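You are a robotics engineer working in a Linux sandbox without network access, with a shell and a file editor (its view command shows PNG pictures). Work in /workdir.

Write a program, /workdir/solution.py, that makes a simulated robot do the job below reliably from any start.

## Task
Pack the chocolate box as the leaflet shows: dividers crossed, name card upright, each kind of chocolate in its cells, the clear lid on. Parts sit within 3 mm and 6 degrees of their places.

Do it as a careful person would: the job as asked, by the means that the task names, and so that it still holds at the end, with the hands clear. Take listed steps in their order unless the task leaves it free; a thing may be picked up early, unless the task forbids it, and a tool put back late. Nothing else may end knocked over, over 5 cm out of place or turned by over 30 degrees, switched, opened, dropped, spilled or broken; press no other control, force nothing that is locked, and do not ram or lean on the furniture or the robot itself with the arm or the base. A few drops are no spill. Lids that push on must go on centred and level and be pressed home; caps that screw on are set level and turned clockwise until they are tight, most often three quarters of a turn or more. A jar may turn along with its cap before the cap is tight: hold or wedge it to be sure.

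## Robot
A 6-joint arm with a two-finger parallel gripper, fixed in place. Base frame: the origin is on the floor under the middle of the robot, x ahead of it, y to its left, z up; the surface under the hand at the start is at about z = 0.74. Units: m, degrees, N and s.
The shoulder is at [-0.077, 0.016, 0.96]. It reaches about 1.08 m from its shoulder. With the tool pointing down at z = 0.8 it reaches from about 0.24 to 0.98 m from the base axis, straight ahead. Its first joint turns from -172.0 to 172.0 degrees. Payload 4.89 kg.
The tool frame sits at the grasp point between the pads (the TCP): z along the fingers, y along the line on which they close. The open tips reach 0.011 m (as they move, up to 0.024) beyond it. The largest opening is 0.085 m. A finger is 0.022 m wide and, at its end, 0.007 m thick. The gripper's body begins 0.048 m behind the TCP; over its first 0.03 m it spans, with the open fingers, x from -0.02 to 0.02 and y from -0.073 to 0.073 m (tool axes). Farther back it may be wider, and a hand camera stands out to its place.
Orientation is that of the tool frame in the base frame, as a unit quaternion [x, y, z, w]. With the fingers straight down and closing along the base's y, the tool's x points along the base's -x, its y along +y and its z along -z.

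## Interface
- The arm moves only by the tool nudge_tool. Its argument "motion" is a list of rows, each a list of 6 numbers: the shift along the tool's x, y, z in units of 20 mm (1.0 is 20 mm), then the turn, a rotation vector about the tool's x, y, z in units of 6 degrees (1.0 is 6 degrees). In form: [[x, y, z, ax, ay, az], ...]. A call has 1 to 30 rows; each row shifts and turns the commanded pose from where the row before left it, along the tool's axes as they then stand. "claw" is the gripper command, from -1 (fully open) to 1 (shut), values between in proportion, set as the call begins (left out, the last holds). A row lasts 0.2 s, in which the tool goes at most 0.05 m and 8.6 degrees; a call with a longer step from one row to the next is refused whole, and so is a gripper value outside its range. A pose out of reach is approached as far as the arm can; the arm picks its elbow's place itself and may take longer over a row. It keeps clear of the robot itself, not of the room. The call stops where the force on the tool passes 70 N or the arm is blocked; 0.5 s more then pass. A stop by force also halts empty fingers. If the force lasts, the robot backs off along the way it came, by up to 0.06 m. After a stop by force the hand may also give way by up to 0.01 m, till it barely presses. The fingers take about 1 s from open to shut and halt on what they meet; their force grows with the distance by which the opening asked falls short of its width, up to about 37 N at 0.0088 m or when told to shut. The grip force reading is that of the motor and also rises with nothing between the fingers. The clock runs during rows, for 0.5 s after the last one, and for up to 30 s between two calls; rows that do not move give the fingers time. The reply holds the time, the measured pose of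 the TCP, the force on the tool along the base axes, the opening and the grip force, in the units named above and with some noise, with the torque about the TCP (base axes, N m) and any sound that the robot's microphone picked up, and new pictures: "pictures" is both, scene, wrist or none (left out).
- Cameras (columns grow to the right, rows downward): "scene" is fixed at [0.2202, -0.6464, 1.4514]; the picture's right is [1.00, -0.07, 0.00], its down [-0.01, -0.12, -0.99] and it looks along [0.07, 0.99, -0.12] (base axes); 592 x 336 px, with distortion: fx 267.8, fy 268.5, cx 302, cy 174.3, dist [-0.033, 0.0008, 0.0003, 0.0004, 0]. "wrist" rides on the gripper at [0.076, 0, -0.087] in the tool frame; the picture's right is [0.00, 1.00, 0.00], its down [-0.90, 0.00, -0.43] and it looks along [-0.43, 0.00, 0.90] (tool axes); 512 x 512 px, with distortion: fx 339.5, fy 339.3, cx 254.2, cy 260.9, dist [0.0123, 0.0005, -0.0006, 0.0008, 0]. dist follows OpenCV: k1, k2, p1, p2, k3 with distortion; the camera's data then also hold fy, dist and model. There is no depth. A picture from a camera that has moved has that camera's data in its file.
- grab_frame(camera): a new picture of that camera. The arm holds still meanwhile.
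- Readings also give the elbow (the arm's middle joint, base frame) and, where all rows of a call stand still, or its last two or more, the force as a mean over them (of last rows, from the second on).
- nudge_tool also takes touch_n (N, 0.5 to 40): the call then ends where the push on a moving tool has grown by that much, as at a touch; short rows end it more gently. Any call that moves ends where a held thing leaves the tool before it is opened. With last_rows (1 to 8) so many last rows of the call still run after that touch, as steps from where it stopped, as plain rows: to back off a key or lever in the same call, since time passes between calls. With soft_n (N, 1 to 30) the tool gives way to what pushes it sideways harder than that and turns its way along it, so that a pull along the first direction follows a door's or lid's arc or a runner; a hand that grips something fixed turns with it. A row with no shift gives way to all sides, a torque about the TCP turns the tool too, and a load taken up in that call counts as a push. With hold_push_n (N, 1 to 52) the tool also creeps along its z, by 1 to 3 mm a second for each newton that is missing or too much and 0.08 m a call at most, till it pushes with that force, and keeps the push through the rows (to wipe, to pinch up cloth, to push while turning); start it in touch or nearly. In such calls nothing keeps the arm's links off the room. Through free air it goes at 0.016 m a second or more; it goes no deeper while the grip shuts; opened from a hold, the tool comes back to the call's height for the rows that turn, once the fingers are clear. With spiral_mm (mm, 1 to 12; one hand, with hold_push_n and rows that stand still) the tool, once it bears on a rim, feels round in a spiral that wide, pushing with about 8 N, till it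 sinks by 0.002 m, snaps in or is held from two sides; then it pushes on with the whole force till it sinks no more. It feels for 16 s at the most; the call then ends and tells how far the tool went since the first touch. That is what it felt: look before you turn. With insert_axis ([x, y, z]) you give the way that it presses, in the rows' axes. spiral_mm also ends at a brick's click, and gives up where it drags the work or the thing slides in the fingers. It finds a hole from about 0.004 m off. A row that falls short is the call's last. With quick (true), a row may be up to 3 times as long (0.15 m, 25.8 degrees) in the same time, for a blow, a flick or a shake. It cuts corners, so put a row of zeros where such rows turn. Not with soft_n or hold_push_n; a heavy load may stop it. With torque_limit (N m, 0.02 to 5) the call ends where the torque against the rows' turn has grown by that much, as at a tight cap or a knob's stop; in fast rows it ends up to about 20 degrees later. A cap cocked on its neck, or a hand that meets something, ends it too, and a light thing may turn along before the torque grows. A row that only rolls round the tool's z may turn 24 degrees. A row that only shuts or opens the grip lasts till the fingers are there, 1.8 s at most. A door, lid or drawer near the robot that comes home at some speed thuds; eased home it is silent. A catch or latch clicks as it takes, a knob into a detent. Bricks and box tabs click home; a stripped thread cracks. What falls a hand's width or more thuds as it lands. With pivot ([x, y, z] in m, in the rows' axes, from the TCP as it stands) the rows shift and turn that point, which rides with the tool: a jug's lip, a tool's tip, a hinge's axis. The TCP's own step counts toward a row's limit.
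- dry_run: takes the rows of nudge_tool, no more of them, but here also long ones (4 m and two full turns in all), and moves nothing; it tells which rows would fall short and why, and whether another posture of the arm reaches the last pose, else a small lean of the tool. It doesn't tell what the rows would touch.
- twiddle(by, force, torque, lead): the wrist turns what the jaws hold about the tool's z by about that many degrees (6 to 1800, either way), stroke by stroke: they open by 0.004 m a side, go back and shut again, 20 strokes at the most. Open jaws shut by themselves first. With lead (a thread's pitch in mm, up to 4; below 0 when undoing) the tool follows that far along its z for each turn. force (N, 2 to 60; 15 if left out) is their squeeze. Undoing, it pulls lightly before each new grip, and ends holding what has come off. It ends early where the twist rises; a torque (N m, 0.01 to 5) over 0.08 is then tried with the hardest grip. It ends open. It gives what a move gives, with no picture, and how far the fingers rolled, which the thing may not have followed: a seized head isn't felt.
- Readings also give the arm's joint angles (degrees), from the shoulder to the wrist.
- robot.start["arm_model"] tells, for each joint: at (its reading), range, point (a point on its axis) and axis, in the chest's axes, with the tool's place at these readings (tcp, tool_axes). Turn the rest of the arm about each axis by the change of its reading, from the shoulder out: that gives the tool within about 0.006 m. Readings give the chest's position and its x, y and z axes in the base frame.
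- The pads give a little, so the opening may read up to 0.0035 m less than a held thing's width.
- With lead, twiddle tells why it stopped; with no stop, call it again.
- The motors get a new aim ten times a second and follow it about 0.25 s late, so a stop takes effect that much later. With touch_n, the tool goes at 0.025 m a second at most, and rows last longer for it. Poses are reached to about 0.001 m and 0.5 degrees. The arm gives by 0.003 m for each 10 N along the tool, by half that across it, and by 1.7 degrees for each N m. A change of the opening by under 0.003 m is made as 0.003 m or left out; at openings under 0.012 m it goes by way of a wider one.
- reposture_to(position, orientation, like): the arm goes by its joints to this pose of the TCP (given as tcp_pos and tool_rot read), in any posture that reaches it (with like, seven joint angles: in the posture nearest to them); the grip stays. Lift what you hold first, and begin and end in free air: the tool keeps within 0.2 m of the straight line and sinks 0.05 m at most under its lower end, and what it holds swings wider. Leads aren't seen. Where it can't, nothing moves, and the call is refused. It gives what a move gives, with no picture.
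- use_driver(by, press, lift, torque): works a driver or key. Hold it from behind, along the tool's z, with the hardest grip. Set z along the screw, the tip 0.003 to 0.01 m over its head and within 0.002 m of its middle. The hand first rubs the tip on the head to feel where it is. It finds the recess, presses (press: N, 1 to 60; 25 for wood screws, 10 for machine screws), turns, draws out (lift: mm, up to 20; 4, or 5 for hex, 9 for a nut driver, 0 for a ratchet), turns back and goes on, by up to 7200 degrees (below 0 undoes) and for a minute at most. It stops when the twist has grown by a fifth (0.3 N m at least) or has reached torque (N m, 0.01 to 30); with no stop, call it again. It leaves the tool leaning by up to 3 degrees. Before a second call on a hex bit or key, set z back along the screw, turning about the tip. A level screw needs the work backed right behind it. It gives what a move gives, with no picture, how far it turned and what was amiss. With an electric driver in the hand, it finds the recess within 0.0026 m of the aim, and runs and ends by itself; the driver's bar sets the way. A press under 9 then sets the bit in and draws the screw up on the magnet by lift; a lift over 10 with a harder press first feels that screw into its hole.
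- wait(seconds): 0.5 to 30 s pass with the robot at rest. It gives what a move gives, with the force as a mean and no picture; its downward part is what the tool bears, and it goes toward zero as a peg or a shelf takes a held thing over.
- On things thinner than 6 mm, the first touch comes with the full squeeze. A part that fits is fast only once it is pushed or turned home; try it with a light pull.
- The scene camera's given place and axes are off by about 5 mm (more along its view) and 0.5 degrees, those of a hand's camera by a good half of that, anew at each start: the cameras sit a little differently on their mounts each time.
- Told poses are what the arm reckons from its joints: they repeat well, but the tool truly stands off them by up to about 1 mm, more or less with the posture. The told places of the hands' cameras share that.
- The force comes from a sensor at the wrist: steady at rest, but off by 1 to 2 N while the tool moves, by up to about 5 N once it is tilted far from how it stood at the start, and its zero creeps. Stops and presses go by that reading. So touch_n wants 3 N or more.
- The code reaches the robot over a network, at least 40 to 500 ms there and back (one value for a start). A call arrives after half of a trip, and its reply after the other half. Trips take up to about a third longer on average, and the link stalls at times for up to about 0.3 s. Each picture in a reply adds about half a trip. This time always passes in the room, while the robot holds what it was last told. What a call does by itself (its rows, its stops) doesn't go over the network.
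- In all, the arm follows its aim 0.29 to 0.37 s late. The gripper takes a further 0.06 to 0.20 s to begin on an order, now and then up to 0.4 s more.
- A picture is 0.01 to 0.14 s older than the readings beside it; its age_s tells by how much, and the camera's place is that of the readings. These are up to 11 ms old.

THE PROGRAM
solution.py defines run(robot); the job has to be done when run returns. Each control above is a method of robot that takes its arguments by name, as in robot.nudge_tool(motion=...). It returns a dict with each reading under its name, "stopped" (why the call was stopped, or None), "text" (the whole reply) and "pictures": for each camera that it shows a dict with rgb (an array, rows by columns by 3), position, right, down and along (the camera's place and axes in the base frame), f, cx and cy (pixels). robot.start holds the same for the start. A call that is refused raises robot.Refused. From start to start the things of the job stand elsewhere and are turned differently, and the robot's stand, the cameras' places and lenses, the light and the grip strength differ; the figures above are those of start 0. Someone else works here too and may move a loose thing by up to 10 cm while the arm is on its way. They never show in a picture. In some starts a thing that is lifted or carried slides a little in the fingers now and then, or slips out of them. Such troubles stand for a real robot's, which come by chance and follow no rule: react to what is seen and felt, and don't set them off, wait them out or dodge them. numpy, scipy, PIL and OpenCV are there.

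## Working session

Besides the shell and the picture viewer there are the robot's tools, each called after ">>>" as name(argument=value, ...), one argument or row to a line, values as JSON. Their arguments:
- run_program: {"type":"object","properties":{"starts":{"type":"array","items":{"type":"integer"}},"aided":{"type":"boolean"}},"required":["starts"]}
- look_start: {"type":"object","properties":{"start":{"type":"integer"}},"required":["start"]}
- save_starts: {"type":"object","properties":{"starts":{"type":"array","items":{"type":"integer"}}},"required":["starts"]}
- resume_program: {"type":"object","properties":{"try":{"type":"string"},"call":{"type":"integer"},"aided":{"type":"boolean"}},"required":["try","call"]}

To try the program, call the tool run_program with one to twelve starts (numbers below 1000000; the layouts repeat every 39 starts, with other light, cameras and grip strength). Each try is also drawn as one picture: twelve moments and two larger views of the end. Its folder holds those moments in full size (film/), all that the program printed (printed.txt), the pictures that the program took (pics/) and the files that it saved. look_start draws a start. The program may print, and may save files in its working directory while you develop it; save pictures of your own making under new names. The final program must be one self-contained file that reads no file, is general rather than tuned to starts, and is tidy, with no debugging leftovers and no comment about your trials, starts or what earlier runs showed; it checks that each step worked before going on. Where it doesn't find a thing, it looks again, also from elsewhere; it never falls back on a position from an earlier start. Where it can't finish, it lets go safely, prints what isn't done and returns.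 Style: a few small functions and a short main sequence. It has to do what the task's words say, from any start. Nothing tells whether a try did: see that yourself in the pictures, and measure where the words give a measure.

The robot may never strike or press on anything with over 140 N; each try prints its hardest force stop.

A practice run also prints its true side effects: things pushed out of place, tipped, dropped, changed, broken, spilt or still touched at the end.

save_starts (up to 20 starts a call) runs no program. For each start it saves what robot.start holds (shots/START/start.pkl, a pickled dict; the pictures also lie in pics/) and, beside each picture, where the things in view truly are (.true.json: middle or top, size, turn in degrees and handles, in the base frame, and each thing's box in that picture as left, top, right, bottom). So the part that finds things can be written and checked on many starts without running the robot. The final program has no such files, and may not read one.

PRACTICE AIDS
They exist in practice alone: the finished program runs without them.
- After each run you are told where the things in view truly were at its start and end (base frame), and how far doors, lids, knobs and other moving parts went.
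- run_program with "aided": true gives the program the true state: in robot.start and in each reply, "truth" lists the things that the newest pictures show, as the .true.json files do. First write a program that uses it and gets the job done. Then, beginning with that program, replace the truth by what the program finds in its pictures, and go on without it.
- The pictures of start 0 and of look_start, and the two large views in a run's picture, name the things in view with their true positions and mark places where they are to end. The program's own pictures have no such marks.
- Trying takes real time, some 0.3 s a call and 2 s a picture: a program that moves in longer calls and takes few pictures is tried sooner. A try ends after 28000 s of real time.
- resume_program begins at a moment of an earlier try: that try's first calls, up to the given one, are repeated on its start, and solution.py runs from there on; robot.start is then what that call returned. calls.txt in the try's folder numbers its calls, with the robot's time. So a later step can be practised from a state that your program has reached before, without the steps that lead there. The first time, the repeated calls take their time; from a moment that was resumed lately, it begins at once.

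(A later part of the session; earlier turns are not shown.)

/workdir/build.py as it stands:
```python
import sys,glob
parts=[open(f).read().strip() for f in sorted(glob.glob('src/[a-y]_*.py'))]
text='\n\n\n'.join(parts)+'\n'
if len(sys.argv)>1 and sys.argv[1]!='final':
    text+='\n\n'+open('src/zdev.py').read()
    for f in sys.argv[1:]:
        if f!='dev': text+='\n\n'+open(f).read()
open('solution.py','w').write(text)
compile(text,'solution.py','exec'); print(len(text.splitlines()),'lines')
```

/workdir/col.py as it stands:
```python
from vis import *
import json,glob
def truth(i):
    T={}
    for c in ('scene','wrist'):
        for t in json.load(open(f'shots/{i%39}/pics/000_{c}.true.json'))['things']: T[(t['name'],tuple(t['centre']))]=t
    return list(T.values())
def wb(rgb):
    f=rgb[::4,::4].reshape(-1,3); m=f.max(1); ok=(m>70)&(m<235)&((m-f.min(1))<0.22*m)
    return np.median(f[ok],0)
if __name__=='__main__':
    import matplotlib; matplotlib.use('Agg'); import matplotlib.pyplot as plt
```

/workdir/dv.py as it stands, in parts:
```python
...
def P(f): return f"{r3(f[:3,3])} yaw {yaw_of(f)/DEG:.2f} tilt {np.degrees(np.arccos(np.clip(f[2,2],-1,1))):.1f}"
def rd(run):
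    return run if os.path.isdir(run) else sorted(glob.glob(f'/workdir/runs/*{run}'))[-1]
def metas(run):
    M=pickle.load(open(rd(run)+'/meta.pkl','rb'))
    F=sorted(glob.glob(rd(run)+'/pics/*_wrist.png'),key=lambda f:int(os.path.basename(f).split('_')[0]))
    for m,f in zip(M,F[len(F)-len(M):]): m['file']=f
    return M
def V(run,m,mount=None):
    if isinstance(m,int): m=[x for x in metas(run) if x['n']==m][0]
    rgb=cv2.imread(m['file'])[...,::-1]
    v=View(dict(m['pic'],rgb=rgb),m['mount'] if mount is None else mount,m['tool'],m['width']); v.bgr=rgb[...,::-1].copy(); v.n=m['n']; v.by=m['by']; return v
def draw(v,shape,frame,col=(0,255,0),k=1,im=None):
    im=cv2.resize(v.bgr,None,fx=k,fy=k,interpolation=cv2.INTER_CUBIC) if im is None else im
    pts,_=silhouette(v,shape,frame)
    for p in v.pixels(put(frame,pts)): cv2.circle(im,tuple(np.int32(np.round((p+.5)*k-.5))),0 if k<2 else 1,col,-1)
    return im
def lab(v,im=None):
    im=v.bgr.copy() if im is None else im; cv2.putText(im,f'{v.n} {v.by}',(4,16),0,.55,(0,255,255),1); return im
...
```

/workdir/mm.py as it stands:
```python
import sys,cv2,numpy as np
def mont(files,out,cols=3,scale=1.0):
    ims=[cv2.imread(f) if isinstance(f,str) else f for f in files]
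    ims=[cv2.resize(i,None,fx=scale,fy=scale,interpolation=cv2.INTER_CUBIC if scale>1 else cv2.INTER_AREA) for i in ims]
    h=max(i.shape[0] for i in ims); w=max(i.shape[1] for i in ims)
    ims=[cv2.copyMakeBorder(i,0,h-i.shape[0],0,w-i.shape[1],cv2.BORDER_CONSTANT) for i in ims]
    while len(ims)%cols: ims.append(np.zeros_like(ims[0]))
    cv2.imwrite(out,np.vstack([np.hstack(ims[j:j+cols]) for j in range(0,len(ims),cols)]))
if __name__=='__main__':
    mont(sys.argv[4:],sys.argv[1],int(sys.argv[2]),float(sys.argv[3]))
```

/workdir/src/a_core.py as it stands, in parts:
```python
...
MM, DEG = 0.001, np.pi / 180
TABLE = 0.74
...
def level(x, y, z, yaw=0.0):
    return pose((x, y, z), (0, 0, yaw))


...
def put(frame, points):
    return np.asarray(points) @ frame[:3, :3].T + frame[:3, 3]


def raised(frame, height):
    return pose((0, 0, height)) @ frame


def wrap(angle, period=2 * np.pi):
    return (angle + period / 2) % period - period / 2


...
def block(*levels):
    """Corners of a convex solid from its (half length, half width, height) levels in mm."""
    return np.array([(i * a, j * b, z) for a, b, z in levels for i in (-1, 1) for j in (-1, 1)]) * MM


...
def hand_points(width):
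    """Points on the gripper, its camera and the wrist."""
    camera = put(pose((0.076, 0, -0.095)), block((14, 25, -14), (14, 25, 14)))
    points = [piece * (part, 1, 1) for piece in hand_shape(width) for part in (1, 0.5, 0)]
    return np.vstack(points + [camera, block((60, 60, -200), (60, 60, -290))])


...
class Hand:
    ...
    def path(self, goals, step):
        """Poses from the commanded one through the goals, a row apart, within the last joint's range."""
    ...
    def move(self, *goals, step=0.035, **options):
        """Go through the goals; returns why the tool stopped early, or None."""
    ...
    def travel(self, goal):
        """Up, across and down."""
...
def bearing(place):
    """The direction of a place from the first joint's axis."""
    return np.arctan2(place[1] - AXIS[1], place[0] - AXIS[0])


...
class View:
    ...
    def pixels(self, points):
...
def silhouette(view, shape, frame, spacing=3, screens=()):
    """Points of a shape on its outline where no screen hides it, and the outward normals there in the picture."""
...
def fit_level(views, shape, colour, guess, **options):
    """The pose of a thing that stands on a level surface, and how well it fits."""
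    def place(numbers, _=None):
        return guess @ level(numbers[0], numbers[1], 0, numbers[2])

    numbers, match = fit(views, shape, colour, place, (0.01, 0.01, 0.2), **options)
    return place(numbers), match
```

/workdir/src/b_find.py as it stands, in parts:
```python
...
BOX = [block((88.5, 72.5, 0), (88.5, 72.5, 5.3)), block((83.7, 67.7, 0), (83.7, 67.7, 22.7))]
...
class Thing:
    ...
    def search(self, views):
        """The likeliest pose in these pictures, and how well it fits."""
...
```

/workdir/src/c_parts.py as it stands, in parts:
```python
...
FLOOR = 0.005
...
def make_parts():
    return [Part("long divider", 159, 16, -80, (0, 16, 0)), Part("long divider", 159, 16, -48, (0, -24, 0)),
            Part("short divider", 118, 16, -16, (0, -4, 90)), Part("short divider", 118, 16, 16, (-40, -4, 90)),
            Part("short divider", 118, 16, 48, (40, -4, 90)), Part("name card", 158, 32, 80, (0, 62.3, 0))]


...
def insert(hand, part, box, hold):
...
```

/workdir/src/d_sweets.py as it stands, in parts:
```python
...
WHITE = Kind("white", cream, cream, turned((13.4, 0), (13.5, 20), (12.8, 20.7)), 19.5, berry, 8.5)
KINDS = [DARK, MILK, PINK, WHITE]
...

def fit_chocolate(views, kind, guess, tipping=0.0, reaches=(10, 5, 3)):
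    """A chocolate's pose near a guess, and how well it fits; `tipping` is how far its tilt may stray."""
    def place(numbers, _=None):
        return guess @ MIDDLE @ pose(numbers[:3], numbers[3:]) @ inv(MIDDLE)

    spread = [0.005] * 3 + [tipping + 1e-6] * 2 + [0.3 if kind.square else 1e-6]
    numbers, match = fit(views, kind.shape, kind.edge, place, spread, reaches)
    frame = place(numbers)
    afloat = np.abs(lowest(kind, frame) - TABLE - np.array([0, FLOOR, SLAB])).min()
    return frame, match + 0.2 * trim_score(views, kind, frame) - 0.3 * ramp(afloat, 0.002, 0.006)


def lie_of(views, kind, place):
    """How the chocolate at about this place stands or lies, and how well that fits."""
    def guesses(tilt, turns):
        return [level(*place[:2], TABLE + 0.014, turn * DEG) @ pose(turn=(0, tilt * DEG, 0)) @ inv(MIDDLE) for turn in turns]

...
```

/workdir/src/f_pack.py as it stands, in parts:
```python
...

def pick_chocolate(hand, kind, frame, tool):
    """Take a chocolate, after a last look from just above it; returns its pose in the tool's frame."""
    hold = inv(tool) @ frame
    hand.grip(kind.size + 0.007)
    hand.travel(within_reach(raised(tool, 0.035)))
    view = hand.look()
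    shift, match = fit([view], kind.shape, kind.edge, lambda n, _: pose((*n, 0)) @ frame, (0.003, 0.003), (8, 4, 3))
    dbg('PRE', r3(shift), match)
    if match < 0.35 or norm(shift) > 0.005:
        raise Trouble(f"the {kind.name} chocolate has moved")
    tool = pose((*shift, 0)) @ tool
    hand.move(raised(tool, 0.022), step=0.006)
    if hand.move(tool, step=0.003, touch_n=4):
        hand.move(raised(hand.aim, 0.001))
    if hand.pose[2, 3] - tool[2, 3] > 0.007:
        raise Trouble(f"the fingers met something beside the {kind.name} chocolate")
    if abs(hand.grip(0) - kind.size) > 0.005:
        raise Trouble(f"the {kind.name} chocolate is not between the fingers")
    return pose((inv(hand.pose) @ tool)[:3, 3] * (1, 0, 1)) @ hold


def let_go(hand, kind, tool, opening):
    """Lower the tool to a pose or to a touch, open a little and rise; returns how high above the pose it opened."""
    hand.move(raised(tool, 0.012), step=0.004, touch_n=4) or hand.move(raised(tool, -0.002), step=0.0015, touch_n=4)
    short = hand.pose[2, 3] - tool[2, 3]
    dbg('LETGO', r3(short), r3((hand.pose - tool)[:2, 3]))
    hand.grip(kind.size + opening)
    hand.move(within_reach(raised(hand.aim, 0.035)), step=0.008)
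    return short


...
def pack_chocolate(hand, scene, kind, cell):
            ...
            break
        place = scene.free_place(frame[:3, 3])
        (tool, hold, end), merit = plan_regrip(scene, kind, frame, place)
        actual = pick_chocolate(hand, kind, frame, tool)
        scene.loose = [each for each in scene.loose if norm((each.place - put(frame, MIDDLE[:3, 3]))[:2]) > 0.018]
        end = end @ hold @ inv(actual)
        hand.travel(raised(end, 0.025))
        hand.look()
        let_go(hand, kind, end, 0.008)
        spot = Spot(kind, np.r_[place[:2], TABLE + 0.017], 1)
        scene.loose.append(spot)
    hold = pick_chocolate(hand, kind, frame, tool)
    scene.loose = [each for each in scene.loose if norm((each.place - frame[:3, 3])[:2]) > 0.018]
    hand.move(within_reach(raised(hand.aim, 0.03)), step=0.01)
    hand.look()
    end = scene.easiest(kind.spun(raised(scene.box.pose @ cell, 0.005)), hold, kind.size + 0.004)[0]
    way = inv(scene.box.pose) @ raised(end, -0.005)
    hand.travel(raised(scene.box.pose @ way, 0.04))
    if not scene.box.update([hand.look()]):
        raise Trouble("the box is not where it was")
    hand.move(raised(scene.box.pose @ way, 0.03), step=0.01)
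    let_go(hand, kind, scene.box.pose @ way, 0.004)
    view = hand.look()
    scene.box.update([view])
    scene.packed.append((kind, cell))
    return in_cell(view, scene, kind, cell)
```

View /workdir/tmp/m.png

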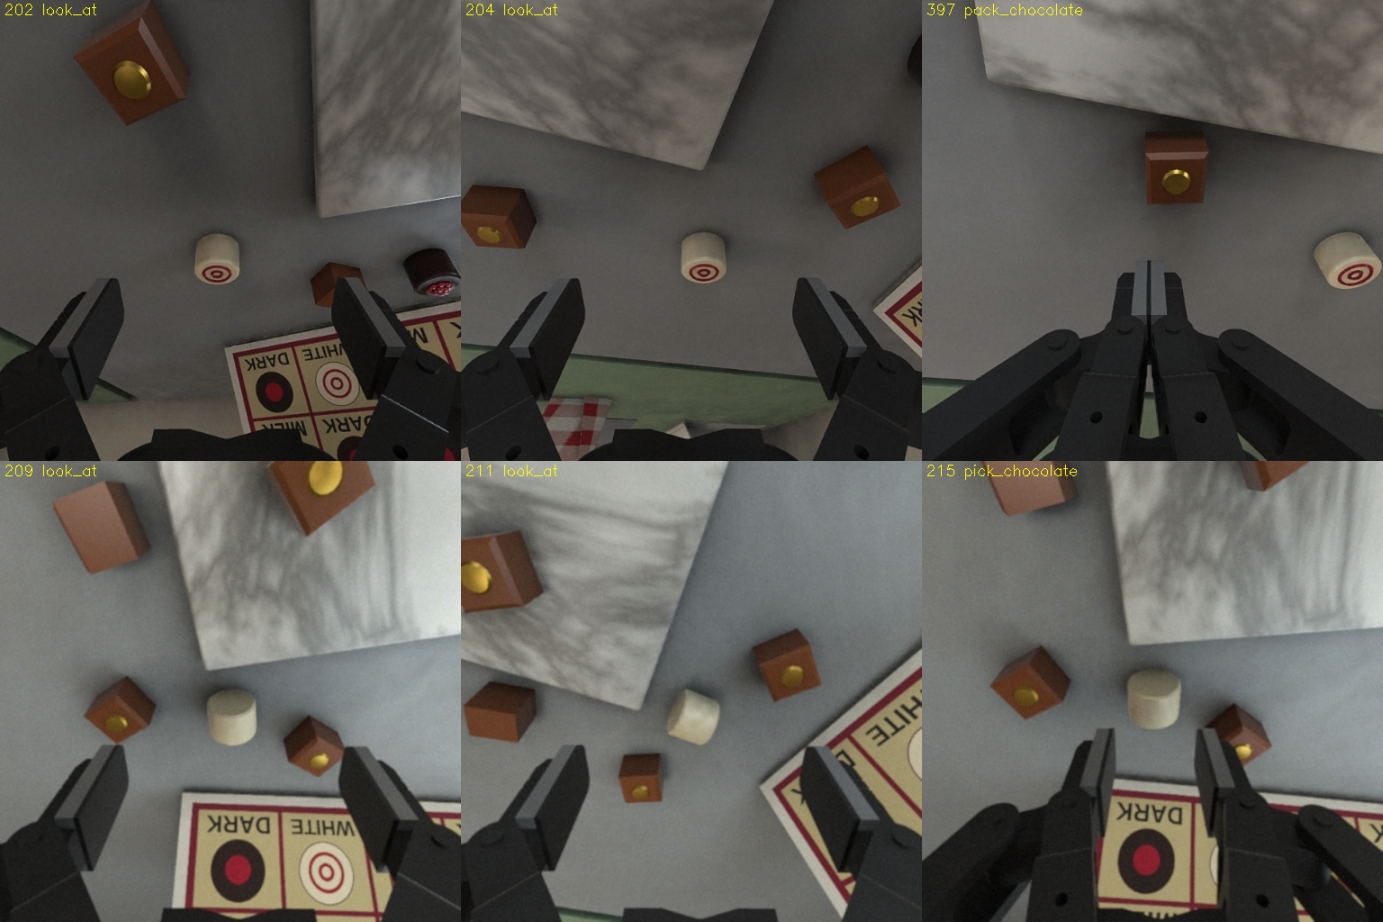

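```bash
cd /workdir
python - <<'E'
s=open('src/d_sweets.py').read()
s=s.replace("TABLE + 0.014, turn * DEG","TABLE + 0.017, turn * DEG").replace("tipping=0.0, reaches=(10, 5, 3)","tipping=0.0, reaches=(14, 8, 4, 3)").replace("spread = [0.005] * 3","spread = [0.008] * 3")
open('src/d_sweets.py','w').write(s)
s=open('src/f_pack.py').read()
s=s.replace("def pick_chocolate(hand, kind, frame, tool):","def pick_chocolate(hand, kind, frame, tool, hold):").replace("    hold = inv(tool) @ frame\n","")
s=s.replace("pick_chocolate(hand, kind, frame, tool)\n","pick_chocolate(hand, kind, frame, tool, hold)\n")
s=s.replace('''    hand.move(raised(tool, 0.012), step=0.004, touch_n=4) or hand.move(raised(tool, -0.002), step=0.0015, touch_n=4)
''','''    hand.move(tool, step=0.003, touch_n=4)
''')
s=s.replace("let_go(hand, kind, end, 0.008)","let_go(hand, kind, raised(end, -0.002), 0.008)")
s=s.replace('''    way = inv(scene.box.pose) @ raised(end, -0.005)
    hand.travel(raised(scene.box.pose @ way, 0.04))''','''    way = inv(scene.box.pose) @ raised(end, TABLE + 0.0237 - put(end, hand_points(kind.size))[:, 2].min())
    hand.travel(raised(scene.box.pose @ way, 0.035))''').replace("hand.move(raised(scene.box.pose @ way, 0.03), step=0.01)","hand.move(raised(scene.box.pose @ way, 0.025), step=0.01)")
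open('src/f_pack.py','w').write(s)
E
cat > tmp/a.py <<'E'
import sys; sys.path.insert(0,'/workdir')
from dv import *
vs=[V('012_start97',n) for n in (202,204)]
F,m=lie_of(vs,WHITE,np.array([.7609,.7423,.757])); print(P(F),m)
E
python tmp/a.py; python build.py tmp/T.py
```

```text
[769.5, 753.2, 740.3] yaw 0.00 tilt 0.0 1.1666666666666667
1093 lines
```

>>> run_program(
  starts=[81,84,137,97],
  aided=true,
)

```text
start 81: the program ran to its end; ended at 844 s after 471 calls; force stops 0; side effects: none; picture: runs/013_start81/film.png
truly, at the start (base frame, m): chocolate box middle [0.406, 0.519, 0.751], turned -45.0 degrees; long divider middle [0.124, 0.587, 0.756], turned -51.0 degrees; long divider middle [0.149, 0.607, 0.756], turned -51.0 degrees; short divider middle [0.173, 0.628, 0.756], turned -51.0 degrees; short divider middle [0.198, 0.648, 0.756], turned -51.0 degrees; short divider middle [0.223, 0.668, 0.756], turned -51.0 degrees; name card middle [0.248, 0.688, 0.764], turned -51.0 degrees; dark chocolate middle [0.326, 0.606, 0.754], turned 139.0 degrees; dark chocolate middle [0.728, 0.379, 0.754], turned 130.0 degrees; dark chocolate middle [0.62, 0.513, 0.754], turned 103.0 degrees; dark chocolate middle [0.496, 0.185, 0.754], turned -15.0 degrees; milk chocolate middle [0.44, 0.408, 0.752], turned -72.0 degrees; milk chocolate middle [0.624, 0.301, 0.761], turned 0.0 degrees; milk chocolate middle [0.556, 0.136, 0.751], turned 61.0 degrees; milk chocolate middle [0.359, 0.225, 0.751], turned -16.0 degrees; pink chocolate middle [0.239, 0.455, 0.752], turned -13.0 degrees
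truly, at the end (base frame, m): chocolate box middle [0.406, 0.52, 0.751], turned -45.0 degrees; long divider middle [0.418, 0.531, 0.753], turned 135.0 degrees; long divider middle [0.39, 0.503, 0.753], turned 135.0 degrees; short divider middle [0.404, 0.517, 0.753], turned -135.0 degrees; short divider middle [0.376, 0.545, 0.753], turned -135.0 degrees; short divider middle [0.432, 0.489, 0.753], turned -135.0 degrees; name card middle [0.45, 0.564, 0.761], turned -45.0 degrees; dark chocolate middle [0.417, 0.446, 0.759], turned 66.0 degrees; dark chocolate middle [0.39, 0.588, 0.759], turned 162.0 degrees; dark chocolate middle [0.417, 0.504, 0.781], turned 28.0 degrees; dark chocolate middle [0.389, 0.53, 0.785], turned 31.0 degrees; milk chocolate middle [0.44, 0.408, 0.752], turned -72.0 degrees; milk chocolate middle [0.414, 0.5, 0.756], turned 46.0 degrees; milk chocolate middle [0.445, 0.532, 0.756], turned 135.0 degrees; milk chocolate middle [0.359, 0.225, 0.751], turned -16.0 degrees; pink chocolate middle [0.474, 0.503, 0.757], turned -27.0 degrees
[15.5, -0.4, 0.3, -0.1, 0.1, 0.2]
[([0.5, -0.3], (0.69)), ([-0.2, -1.8], (0.45)), 'the box is not where it was', ([-1.0, -0.1], (0.71)), ([-0.5, -0.1], (0.63)), 'no milk chocolate is where one seemed to be', 'no milk chocolate is where one seemed to be', 'max() iterable argument is empty', ([-1.1, 2.4], (0.31)), ([-5.2, -0.5], (0.37)), 'max() iterable argument is empty', 'max() iterable argument is empty', 'max() iterable argument is empty', ([-0.8, 1.6], (0.61)), 'max() iterable argument is empty', 'max() iterable argument is empty', 'max() iterable argument is empty', ([-0.0, 1.3], (0.7)), ([-0.1, -0.5], (0.6))]

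start 84: the program ran to its end; ended at 1147 s after 584 calls; force stops 0; side effects: none; picture: runs/013_start84/film.png
truly, at the start (base frame, m): chocolate box middle [0.328, 0.602, 0.751], turned 5.0 degrees; long divider middle [0.064, 0.592, 0.756], turned -16.0 degrees; long divider middle [0.073, 0.622, 0.756], turned -16.0 degrees; short divider middle [0.082, 0.653, 0.756], turned -16.0 degrees; short divider middle [0.091, 0.684, 0.756], turned -16.0 degrees; short divider middle [0.1, 0.714, 0.756], turned -16.0 degrees; name card middle [0.109, 0.745, 0.764], turned -16.0 degrees; dark chocolate middle [0.457, 0.459, 0.754], turned -46.0 degrees; dark chocolate middle [0.53, 0.543, 0.764], turned -23.0 degrees; dark chocolate middle [0.478, 0.356, 0.754], turned 100.0 degrees; milk chocolate middle [0.601, 0.746, 0.751], turned 47.0 degrees; milk chocolate middle [0.602, 0.607, 0.761], turned 28.0 degrees; milk chocolate middle [0.683, 0.611, 0.752], turned 138.0 degrees; milk chocolate middle [0.71, 0.699, 0.751], turned 115.0 degrees; pink chocolate middle [0.376, 0.465, 0.752], turned 104.0 degrees; pink chocolate middle [0.466, 0.484, 0.753], turned -7.0 degrees
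truly, at the end (base frame, m): chocolate box middle [0.328, 0.601, 0.751], turned 5.0 degrees; long divider middle [0.327, 0.618, 0.753], turned -175.0 degrees; long divider middle [0.331, 0.578, 0.753], turned -175.0 degrees; short divider middle [0.329, 0.598, 0.753], turned -85.0 degrees; short divider middle [0.289, 0.594, 0.753], turned -85.0 degrees; short divider middle [0.369, 0.602, 0.753], turned -85.0 degrees; name card middle [0.323, 0.663, 0.761], turned 5.0 degrees; dark chocolate middle [0.309, 0.595, 0.759], turned -23.0 degrees; dark chocolate middle [0.266, 0.631, 0.759], turned -127.0 degrees; dark chocolate middle [0.392, 0.564, 0.759], turned -59.0 degrees; dark chocolate middle [0.348, 0.599, 0.781], turned 74.0 degrees; milk chocolate middle [0.345, 0.639, 0.756], turned 95.0 degrees; milk chocolate middle [0.269, 0.592, 0.756], turned 96.0 degrees; milk chocolate middle [0.389, 0.602, 0.756], turned 95.0 degrees; milk chocolate middle [0.349, 0.599, 0.756], turned -177.0 degrees; pink chocolate middle [0.384, 0.642, 0.757], turned 158.0 degrees
[-0.4, -0.2, -0.4, -0.1, -0.0, -0.3]
[([0.9, 3.3], (0.33)), ([0.3, 0.1], (0.59)), 'the box is not where it was', ([-0.4, 4.8], (0.51)), ([-0.3, 0.3], (0.46)), ([-0.8, 3.7], (0.47)), ([-0.2, 3.8], (0.25)), ([-3.8, -5.6], (0.29)), ([1.1, 4.1], (0.42)), 'no pink chocolate is where one seemed to be', 'no pink chocolate is where one seemed to be', 'max() iterable argument is empty', 'no milk chocolate is where one seemed to be', 'no milk chocolate is where one seemed to be', 'no milk chocolate is where one seemed to be', ([0.3, 1.2], (0.59)), ([1.2, 1.3], (0.6))]

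start 137: the program ran to its end; ended at 1081 s after 538 calls; force stops 0; side effects: none; picture: runs/013_start137/film.png
truly, at the start (base frame, m): chocolate box middle [0.562, 0.244, 0.751], turned 132.0 degrees; long divider middle [0.472, 0.491, 0.756], turned -29.0 degrees; long divider middle [0.487, 0.519, 0.756], turned -29.0 degrees; short divider middle [0.503, 0.547, 0.756], turned -29.0 degrees; short divider middle [0.518, 0.576, 0.756], turned -29.0 degrees; short divider middle [0.534, 0.604, 0.756], turned -29.0 degrees; name card middle [0.549, 0.632, 0.764], turned -29.0 degrees; dark chocolate middle [0.975, 0.037, 0.754], turned 175.0 degrees; dark chocolate middle [0.759, 0.321, 0.753], turned -133.0 degrees; dark chocolate middle [0.743, 0.089, 0.754], turned -70.0 degrees; dark chocolate middle [0.676, 0.101, 0.754], turned 87.0 degrees; milk chocolate middle [0.786, 0.508, 0.751], turned -38.0 degrees; milk chocolate middle [0.867, 0.007, 0.751], turned -95.0 degrees; milk chocolate middle [0.889, 0.258, 0.761], turned 96.0 degrees; milk chocolate middle [1.035, 0.243, 0.751], turned -137.0 degrees; pink chocolate middle [0.872, 0.324, 0.757], turned 75.0 degrees
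truly, at the end (base frame, m): chocolate box middle [0.563, 0.244, 0.751], turned 132.0 degrees; long divider middle [0.551, 0.233, 0.753], turned -48.0 degrees; long divider middle [0.58, 0.26, 0.753], turned -48.0 degrees; short divider middle [0.566, 0.247, 0.753], turned 42.0 degrees; short divider middle [0.592, 0.217, 0.753], turned 42.0 degrees; short divider middle [0.539, 0.277, 0.753], turned 42.0 degrees; name card middle [0.517, 0.202, 0.761], turned 132.0 degrees; dark chocolate middle [0.576, 0.176, 0.759], turned -161.0 degrees; dark chocolate middle [0.553, 0.262, 0.759], turned 10.0 degrees; dark chocolate middle [0.555, 0.319, 0.759], turned -117.0 degrees; dark chocolate middle [0.579, 0.232, 0.759], turned 126.0 degrees; milk chocolate middle [0.523, 0.235, 0.756], turned -48.0 degrees; milk chocolate middle [0.526, 0.292, 0.756], turned -48.0 degrees; milk chocolate middle [0.606, 0.203, 0.756], turned 133.0 degrees; milk chocolate middle [0.609, 0.259, 0.756], turned -139.0 degrees; pink chocolate middle [0.635, 0.228, 0.757], turned 22.0 degrees
[-0.5, -0.0, -0.6, -0.1, 0.2, -0.3]
[([0.1, -3.3], (0.53)), ([-0.3, 0.1], (0.59)), ([-0.0, -0.1], (0.66)), ([-0.1, -0.3], (0.56)), ([0.5, -3.9], (0.55)), ([-1.5, -0.6], (0.46)), ([-2.8, -0.6], (0.4)), ([-0.1, -3.9], (0.51)), ([-0.4, -0.1], (0.48)), ([0.5, -0.7], (0.96)), ([-0.0, -0.5], (0.33)), ([-4.9, 0.2], (0.44))]

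start 97: the program ran to its end; ended at 1073 s after 535 calls; force stops 0; side effects: none; picture: runs/013_start97/film.png
truly, at the start (base frame, m): chocolate box middle [0.375, 0.657, 0.751], turned 5.0 degrees; long divider middle [0.213, 0.459, 0.756], turned 23.0 degrees; long divider middle [0.201, 0.489, 0.756], turned 23.0 degrees; short divider middle [0.188, 0.518, 0.756], turned 23.0 degrees; short divider middle [0.176, 0.547, 0.756], turned 23.0 degrees; short divider middle [0.163, 0.577, 0.756], turned 23.0 degrees; name card middle [0.15, 0.606, 0.764], turned 23.0 degrees; dark chocolate middle [0.383, 0.447, 0.754], turned 118.0 degrees; dark chocolate middle [0.554, 0.795, 0.754], turned 60.0 degrees; dark chocolate middle [0.637, 0.801, 0.754], turned -129.0 degrees; milk chocolate middle [0.766, 0.639, 0.751], turned 11.0 degrees; milk chocolate middle [0.604, 0.544, 0.752], turned -167.0 degrees; milk chocolate middle [0.527, 0.688, 0.761], turned -46.0 degrees; milk chocolate middle [0.696, 0.805, 0.751], turned -122.0 degrees; pink chocolate middle [0.416, 0.508, 0.752], turned 77.0 degrees; pink chocolate middle [0.577, 0.485, 0.752], turned 23.0 degrees
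truly, at the end (base frame, m): chocolate box middle [0.375, 0.657, 0.751], turned 5.0 degrees; long divider middle [0.374, 0.673, 0.753], turned 5.0 degrees; long divider middle [0.377, 0.633, 0.753], turned 5.0 degrees; short divider middle [0.375, 0.654, 0.753], turned 95.0 degrees; short divider middle [0.336, 0.65, 0.753], turned 95.0 degrees; short divider middle [0.416, 0.657, 0.753], turned 95.0 degrees; name card middle [0.369, 0.719, 0.761], turned 5.0 degrees; dark chocolate middle [0.356, 0.651, 0.759], turned 104.0 degrees; dark chocolate middle [0.439, 0.618, 0.759], turned 79.0 degrees; dark chocolate middle [0.312, 0.687, 0.759], turned 94.0 degrees; dark chocolate middle [0.395, 0.654, 0.759], turned -166.0 degrees; milk chocolate middle [0.435, 0.658, 0.756], turned 5.0 degrees; milk chocolate middle [0.392, 0.695, 0.756], turned -173.0 degrees; milk chocolate middle [0.316, 0.647, 0.756], turned 5.0 degrees; milk chocolate middle [0.359, 0.612, 0.756], turned -85.0 degrees; pink chocolate middle [0.432, 0.697, 0.757], turned 123.0 degrees
[-0.2, -0.2, 0.0, 0.2, -0.1, 0.0]
[([0.7, 2.0], (0.55)), ([-0.4, -0.3], (0.59)), ([-0.2, 1.6], (0.68)), ([0.1, -0.4], (0.6)), ([0.5, 1.1], (0.53)), ([1.0, -0.5], (0.53)), ([2.4, -0.1], (0.45)), ([0.5, 0.3], (0.67)), ([-0.2, 0.5], (0.57)), ([0.1, 0.5], (0.56)), ([-1.0, 6.1], (0.48)), ([0.9, -0.9], (0.73))]
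```

```bash
cd /workdir && cat > tmp/a.py <<'E'
import sys; sys.path.insert(0,'/workdir')
from dv import *
ims=[]
for s in (137,97,84):
    run=f'013_start{s}'; M=metas(run)
    ims+=[lab(V(run,m)) for m in (M[-5],M[-4],M[-3])]
mont(ims,'tmp/m.png',3,1)
E
python tmp/a.py; grep -B8 "box is not where" runs/013_start8[14]/dev.txt | grep "look\|TROUB" | cut -c1-150; grep -h "left the\|sound" runs/013*/dev.txt | cut -c1-300; grep -A3 -B8 "MISS long" runs/013_start81/dev.txt | head -14 | cut -c1-260
```

```text
runs/013_start81/dev.txt-  look #231 by pick_chocolate t=435.1
runs/013_start81/dev.txt-  look #237 by pack_chocolate t=444.4
runs/013_start81/dev.txt-  look #239 by pack_chocolate t=448.8
runs/013_start81/dev.txt: pack_chocolate TROUBLE the box is not where it was
runs/013_start84/dev.txt-  look #278 by pick_chocolate t=574.2
runs/013_start84/dev.txt-  look #284 by pack_chocolate t=584.1
runs/013_start84/dev.txt-  look #286 by pack_chocolate t=588.4
runs/013_start84/dev.txt: pack_chocolate TROUBLE the box is not where it was
   #40 nudge_tool {'touch_n': 6} tcp [0.1241, 0.5872, 0.7791] F [0.1, 0.4, 0.6] w 0.0178 g 0.1 STOP None []
   #41 nudge_tool {'claw': 1.0} tcp [0.1241, 0.5872, 0.7791] F [0.1, 0.9, 0.3] w 0.0028 g 35.7 STOP None []
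 take_part(., long divider, rack [184.7, 638.0, 740.0] yaw -50.65 tilt 0.0, box [405.1, 519.6, 740.0] yaw -44.95 tilt 0.0) -> [-0.6, -0.0, 31.1] yaw -0.00 tilt 180.0 [0.7s]
  look #45 by insert t=103.6
 fit_hold(., long divider, [-0.6, -0.0, 31.1] yaw -0.00 tilt 180.0) -> ([0.6, 0.2, 31.1] yaw -0.02 tilt 180.0, 1.0000) [0.0s]
  look #47 by insert t=105.9
 fit_hold(., long divider, [0.6, 0.2, 31.1] yaw -0.02 tilt 180.0) -> ([0.5, 0.0, 31.1] yaw 0.00 tilt 180.0, 0.9932) [0.0s]
   #49 nudge_tool {'touch_n': 6} tcp [0.4173, 0.5313, 0.7916] F [-0.1, 0.7, 1.0] w 0.0028 g 36.6 STOP stopped in row 7: the force on the tool changed by as much as was asked; the commanded pose now lies on the row's line, as far along as the tool got []
MISS long divider [0.3, 0.8, 15.5] [-0.19, -0.17, -0.23] [-0.1, 0.7, 1.0]
  look #50 by insert t=110.4
   #51 nudge_tool {'claw': 0.718} tcp [0.4174, 0.5313, 0.7917] F [-0.5, 0.7, 0.5] w 0.0119 g 0.0 STOP None []
 insert(., long divider, box [405.3, 519.6, 740.0] yaw -44.90 tilt 0.0, [-0.6, -0.0, 31.1] yaw -0.00 tilt 180.0) -> [0.0003, 0.0008, 0.0155] [0.3s]
--
   #64 nudge_tool {'touch_n': 6} tcp [0.1497, 0.6071, 0.7794] F [0.5, 0.5, 0.2] w 0.0178 g 0.1 STOP None []
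```

View /workdir/tmp/m.png

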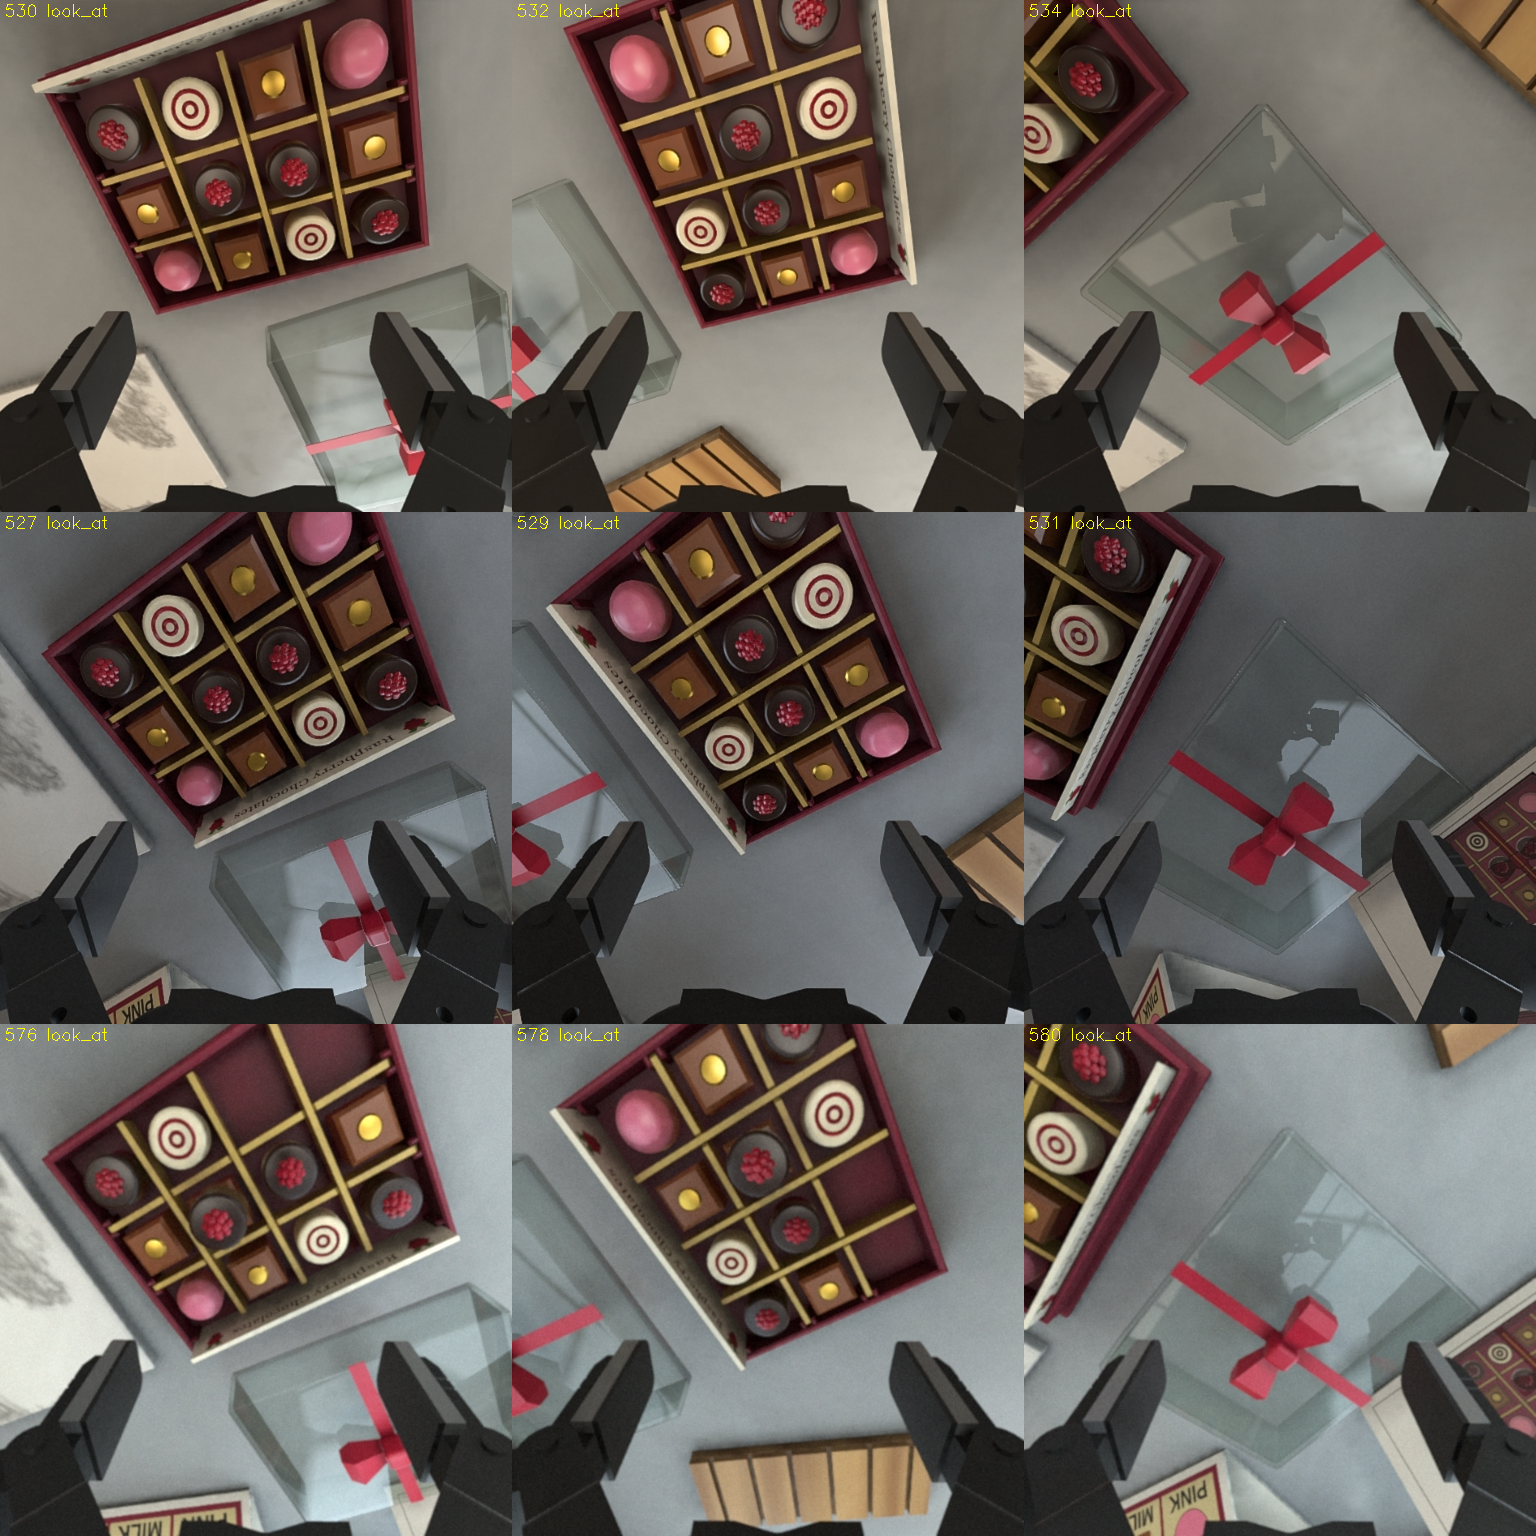

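```bash
cd /workdir && cat > ic.py <<'E'
from dv import *
def boxtruth(M):
    t=[t for m in M for t in m['truth'] or [] if t['name']=='chocolate box'][-1]
    return level(*t['centre'][:2],TABLE,t['yaw']*DEG)
def placed(run):
    """(kind, cell, view before, view after, box pose, truth)"""
    import re
    L=open(rd(run)+'/dev.txt').read().splitlines(); M={m['n']:m for m in metas(run)}; out=[]; ns=[]
    for l in L:
        if 'look #' in l: ns.append(int(re.search(r'#(\d+)',l).group(1)))
        if l.startswith(' in_cell'):
            g=re.search(r'(dark|milk|pink|white), \[([-\d.]+), ([-\d.]+)',l); k={k.name:k for k in KINDS}[g.group(1)]
            cell=level(float(g.group(2))*MM,float(g.group(3))*MM,FLOOR); B=boxtruth(M.values())
            T=[t for m in M.values() if m['n']>=ns[-1] for t in m['truth'] or [] if t['name']==k.name+' chocolate' and norm(np.array(t['centre'][:2])-(B@cell)[:2,3])<.012]
            out.append((k,cell,V(run,M[ns[-2]]),V(run,M[ns[-1]]),B,T[-1] if T else None))
    return out
E
cat > tmp/a.py <<'E'
import sys; sys.path.insert(0,'/workdir')
from ic import *
ims=[]
c=make_parts()[-1]; scr=[put(c.place,block((81,3,10),(81,5,34)))]
for s,n in ((81,239),(84,286)):
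    run=f'013_start{s}'; v=V(run,n); B=boxtruth(metas(run)); F,m=fit_level([v],BOX,crimson,B,screens=scr); print(P(F),m)
    im=v.bgr.copy(); pts,_=silhouette(v,BOX,F,screens=scr)
    for p in v.pixels(put(F,pts)): cv2.circle(im,tuple(np.int32(p)),1,(0,255,0),-1)
    ims.append(im)
mont(ims,'tmp/m2.png',2,1); ims=[]
def crop(im,c): return cv2.copyMakeBorder(im,100,100,100,100,0)[c[1]:c[1]+200,c[0]:c[0]+200]
for s in (137,97):
  for k,cell,a,v,B,t in placed(f'013_start{s}'):
    c=np.int32(v.pixels(put(B@cell,(0,0,.01)))*2); ims.append(crop(draw(v,k.shape,B@cell,k=2),c))
mont(ims,'tmp/m.png',8,1)
mont([np.vstack([cv2.copyMakeBorder(cv2.imread('tmp/m2.png'),0,0,0,576,0),cv2.imread('tmp/m.png')])],'tmp/m.png',1,1)
import json
for i in range(39):
    T=truth(i); b=[t for t in T if t['name']=='chocolate box']
    if b: print(i, round(np.degrees(wrap(b[0]['yaw']*DEG+np.pi/2-bearing(b[0]['centre'])))), end='; ')
E
python tmp/a.py
```

```text
[405.7, 520.0, 740.0] yaw -44.68 tilt 0.0 0.9637681159420289
[325.8, 629.6, 740.0] yaw 5.16 tilt 0.0 0.4222972972972973
0 17; 1 70; 2 -154; 3 -11; 4 -3; 5 11; 6 29; 7 32; 8 19; 9 25; 10 -138; 11 16; 12 29; 13 23; 14 0; 15 -81; 16 22; 17 -113; 18 22; 19 31; 20 -164; 21 23; 22 8; 23 18; 24 26; 25 7; 26 35; 27 -159; 28 35; 29 120; 30 31; 31 32; 32 17; 33 23; 34 -2; 35 25; 36 31; 37 28; 38 27; 
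```

View /workdir/tmp/m.png

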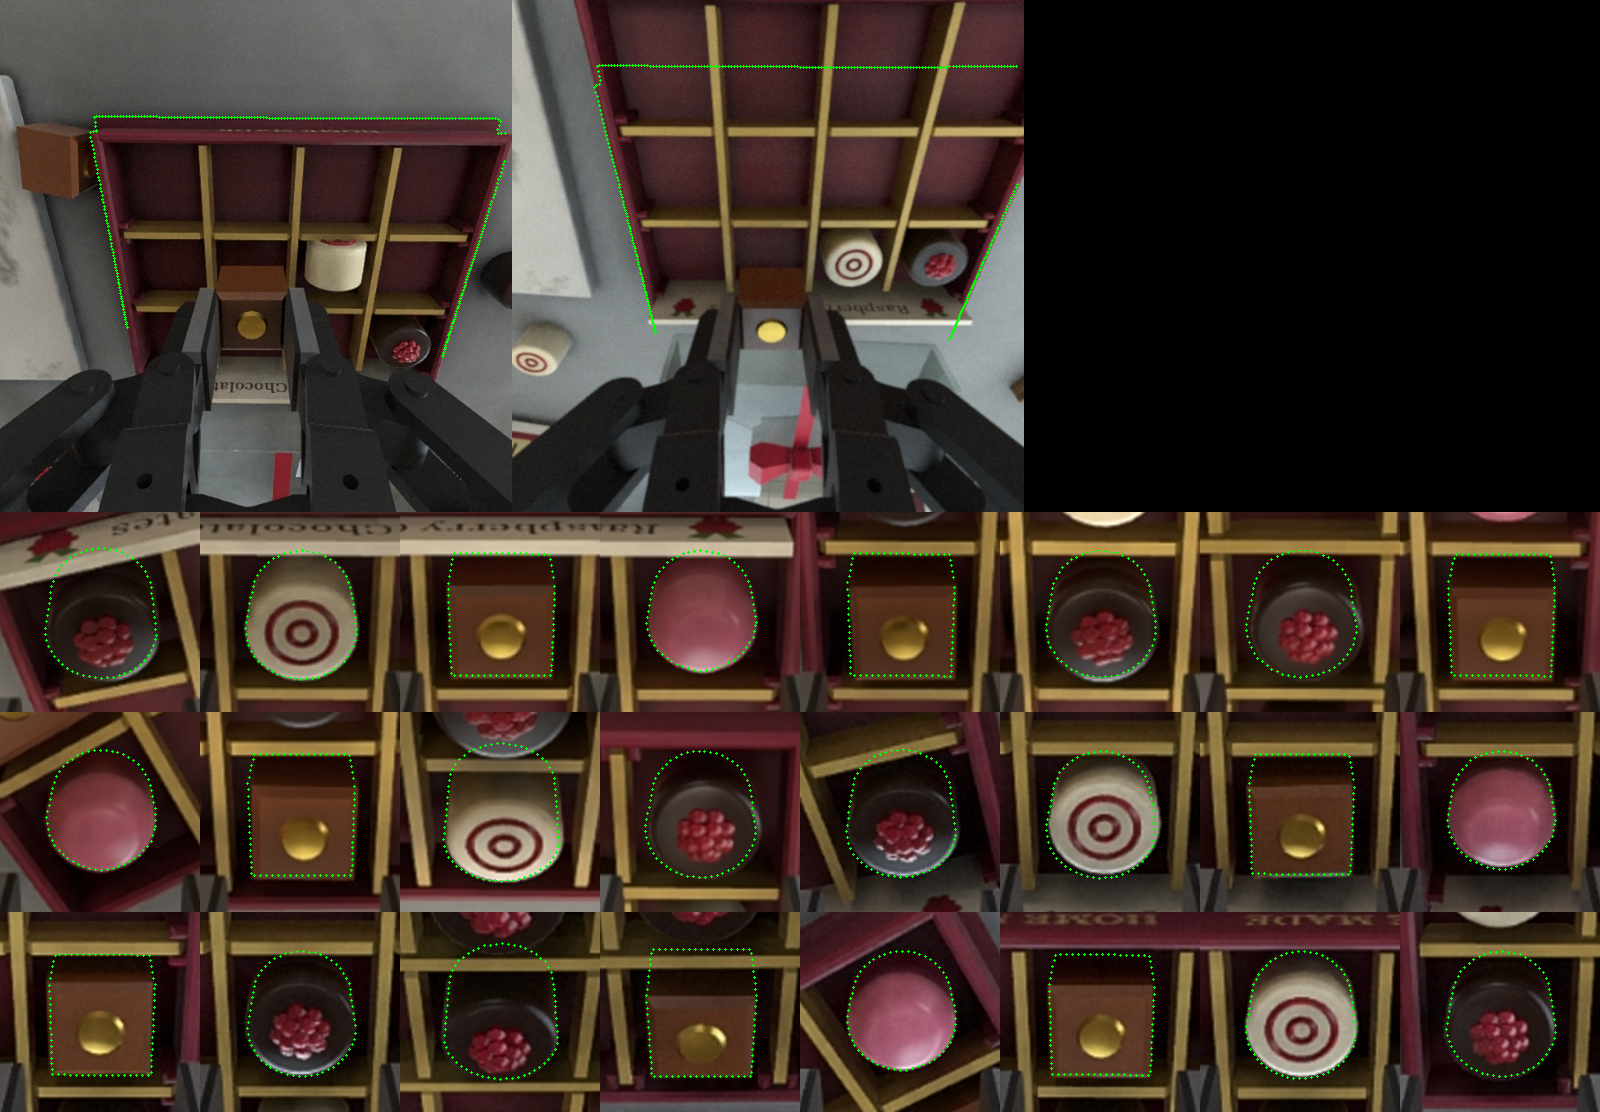

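```bash
cd /workdir && ls runs | tr '\n' ' '; python - <<'E'
from mm import mont
mont([f'shots/{i}/pics/000_wrist.png' for i in (1,2,10,15,17,20,27,29)],'tmp/m.png',4,.75)
E
```

```text
002_start1 004_start27 005_start30 006_start30 007_start40 007_start42 007_start43 007_start45 007_start51 007_start56 007_start58 007_start59 007_start62 007_start63 007_start67 007_start72 008_start78 008_start79 008_start80 008_start82 008_start92 008_start98 009_start78 009_start79 009_start80 009_start98 010_start137 010_start81 010_start82 010_start84 010_start90 010_start97 011_start81 012_start137 012_start81 012_start84 012_start97 013_start137 013_start81 013_start84 013_start97 
```

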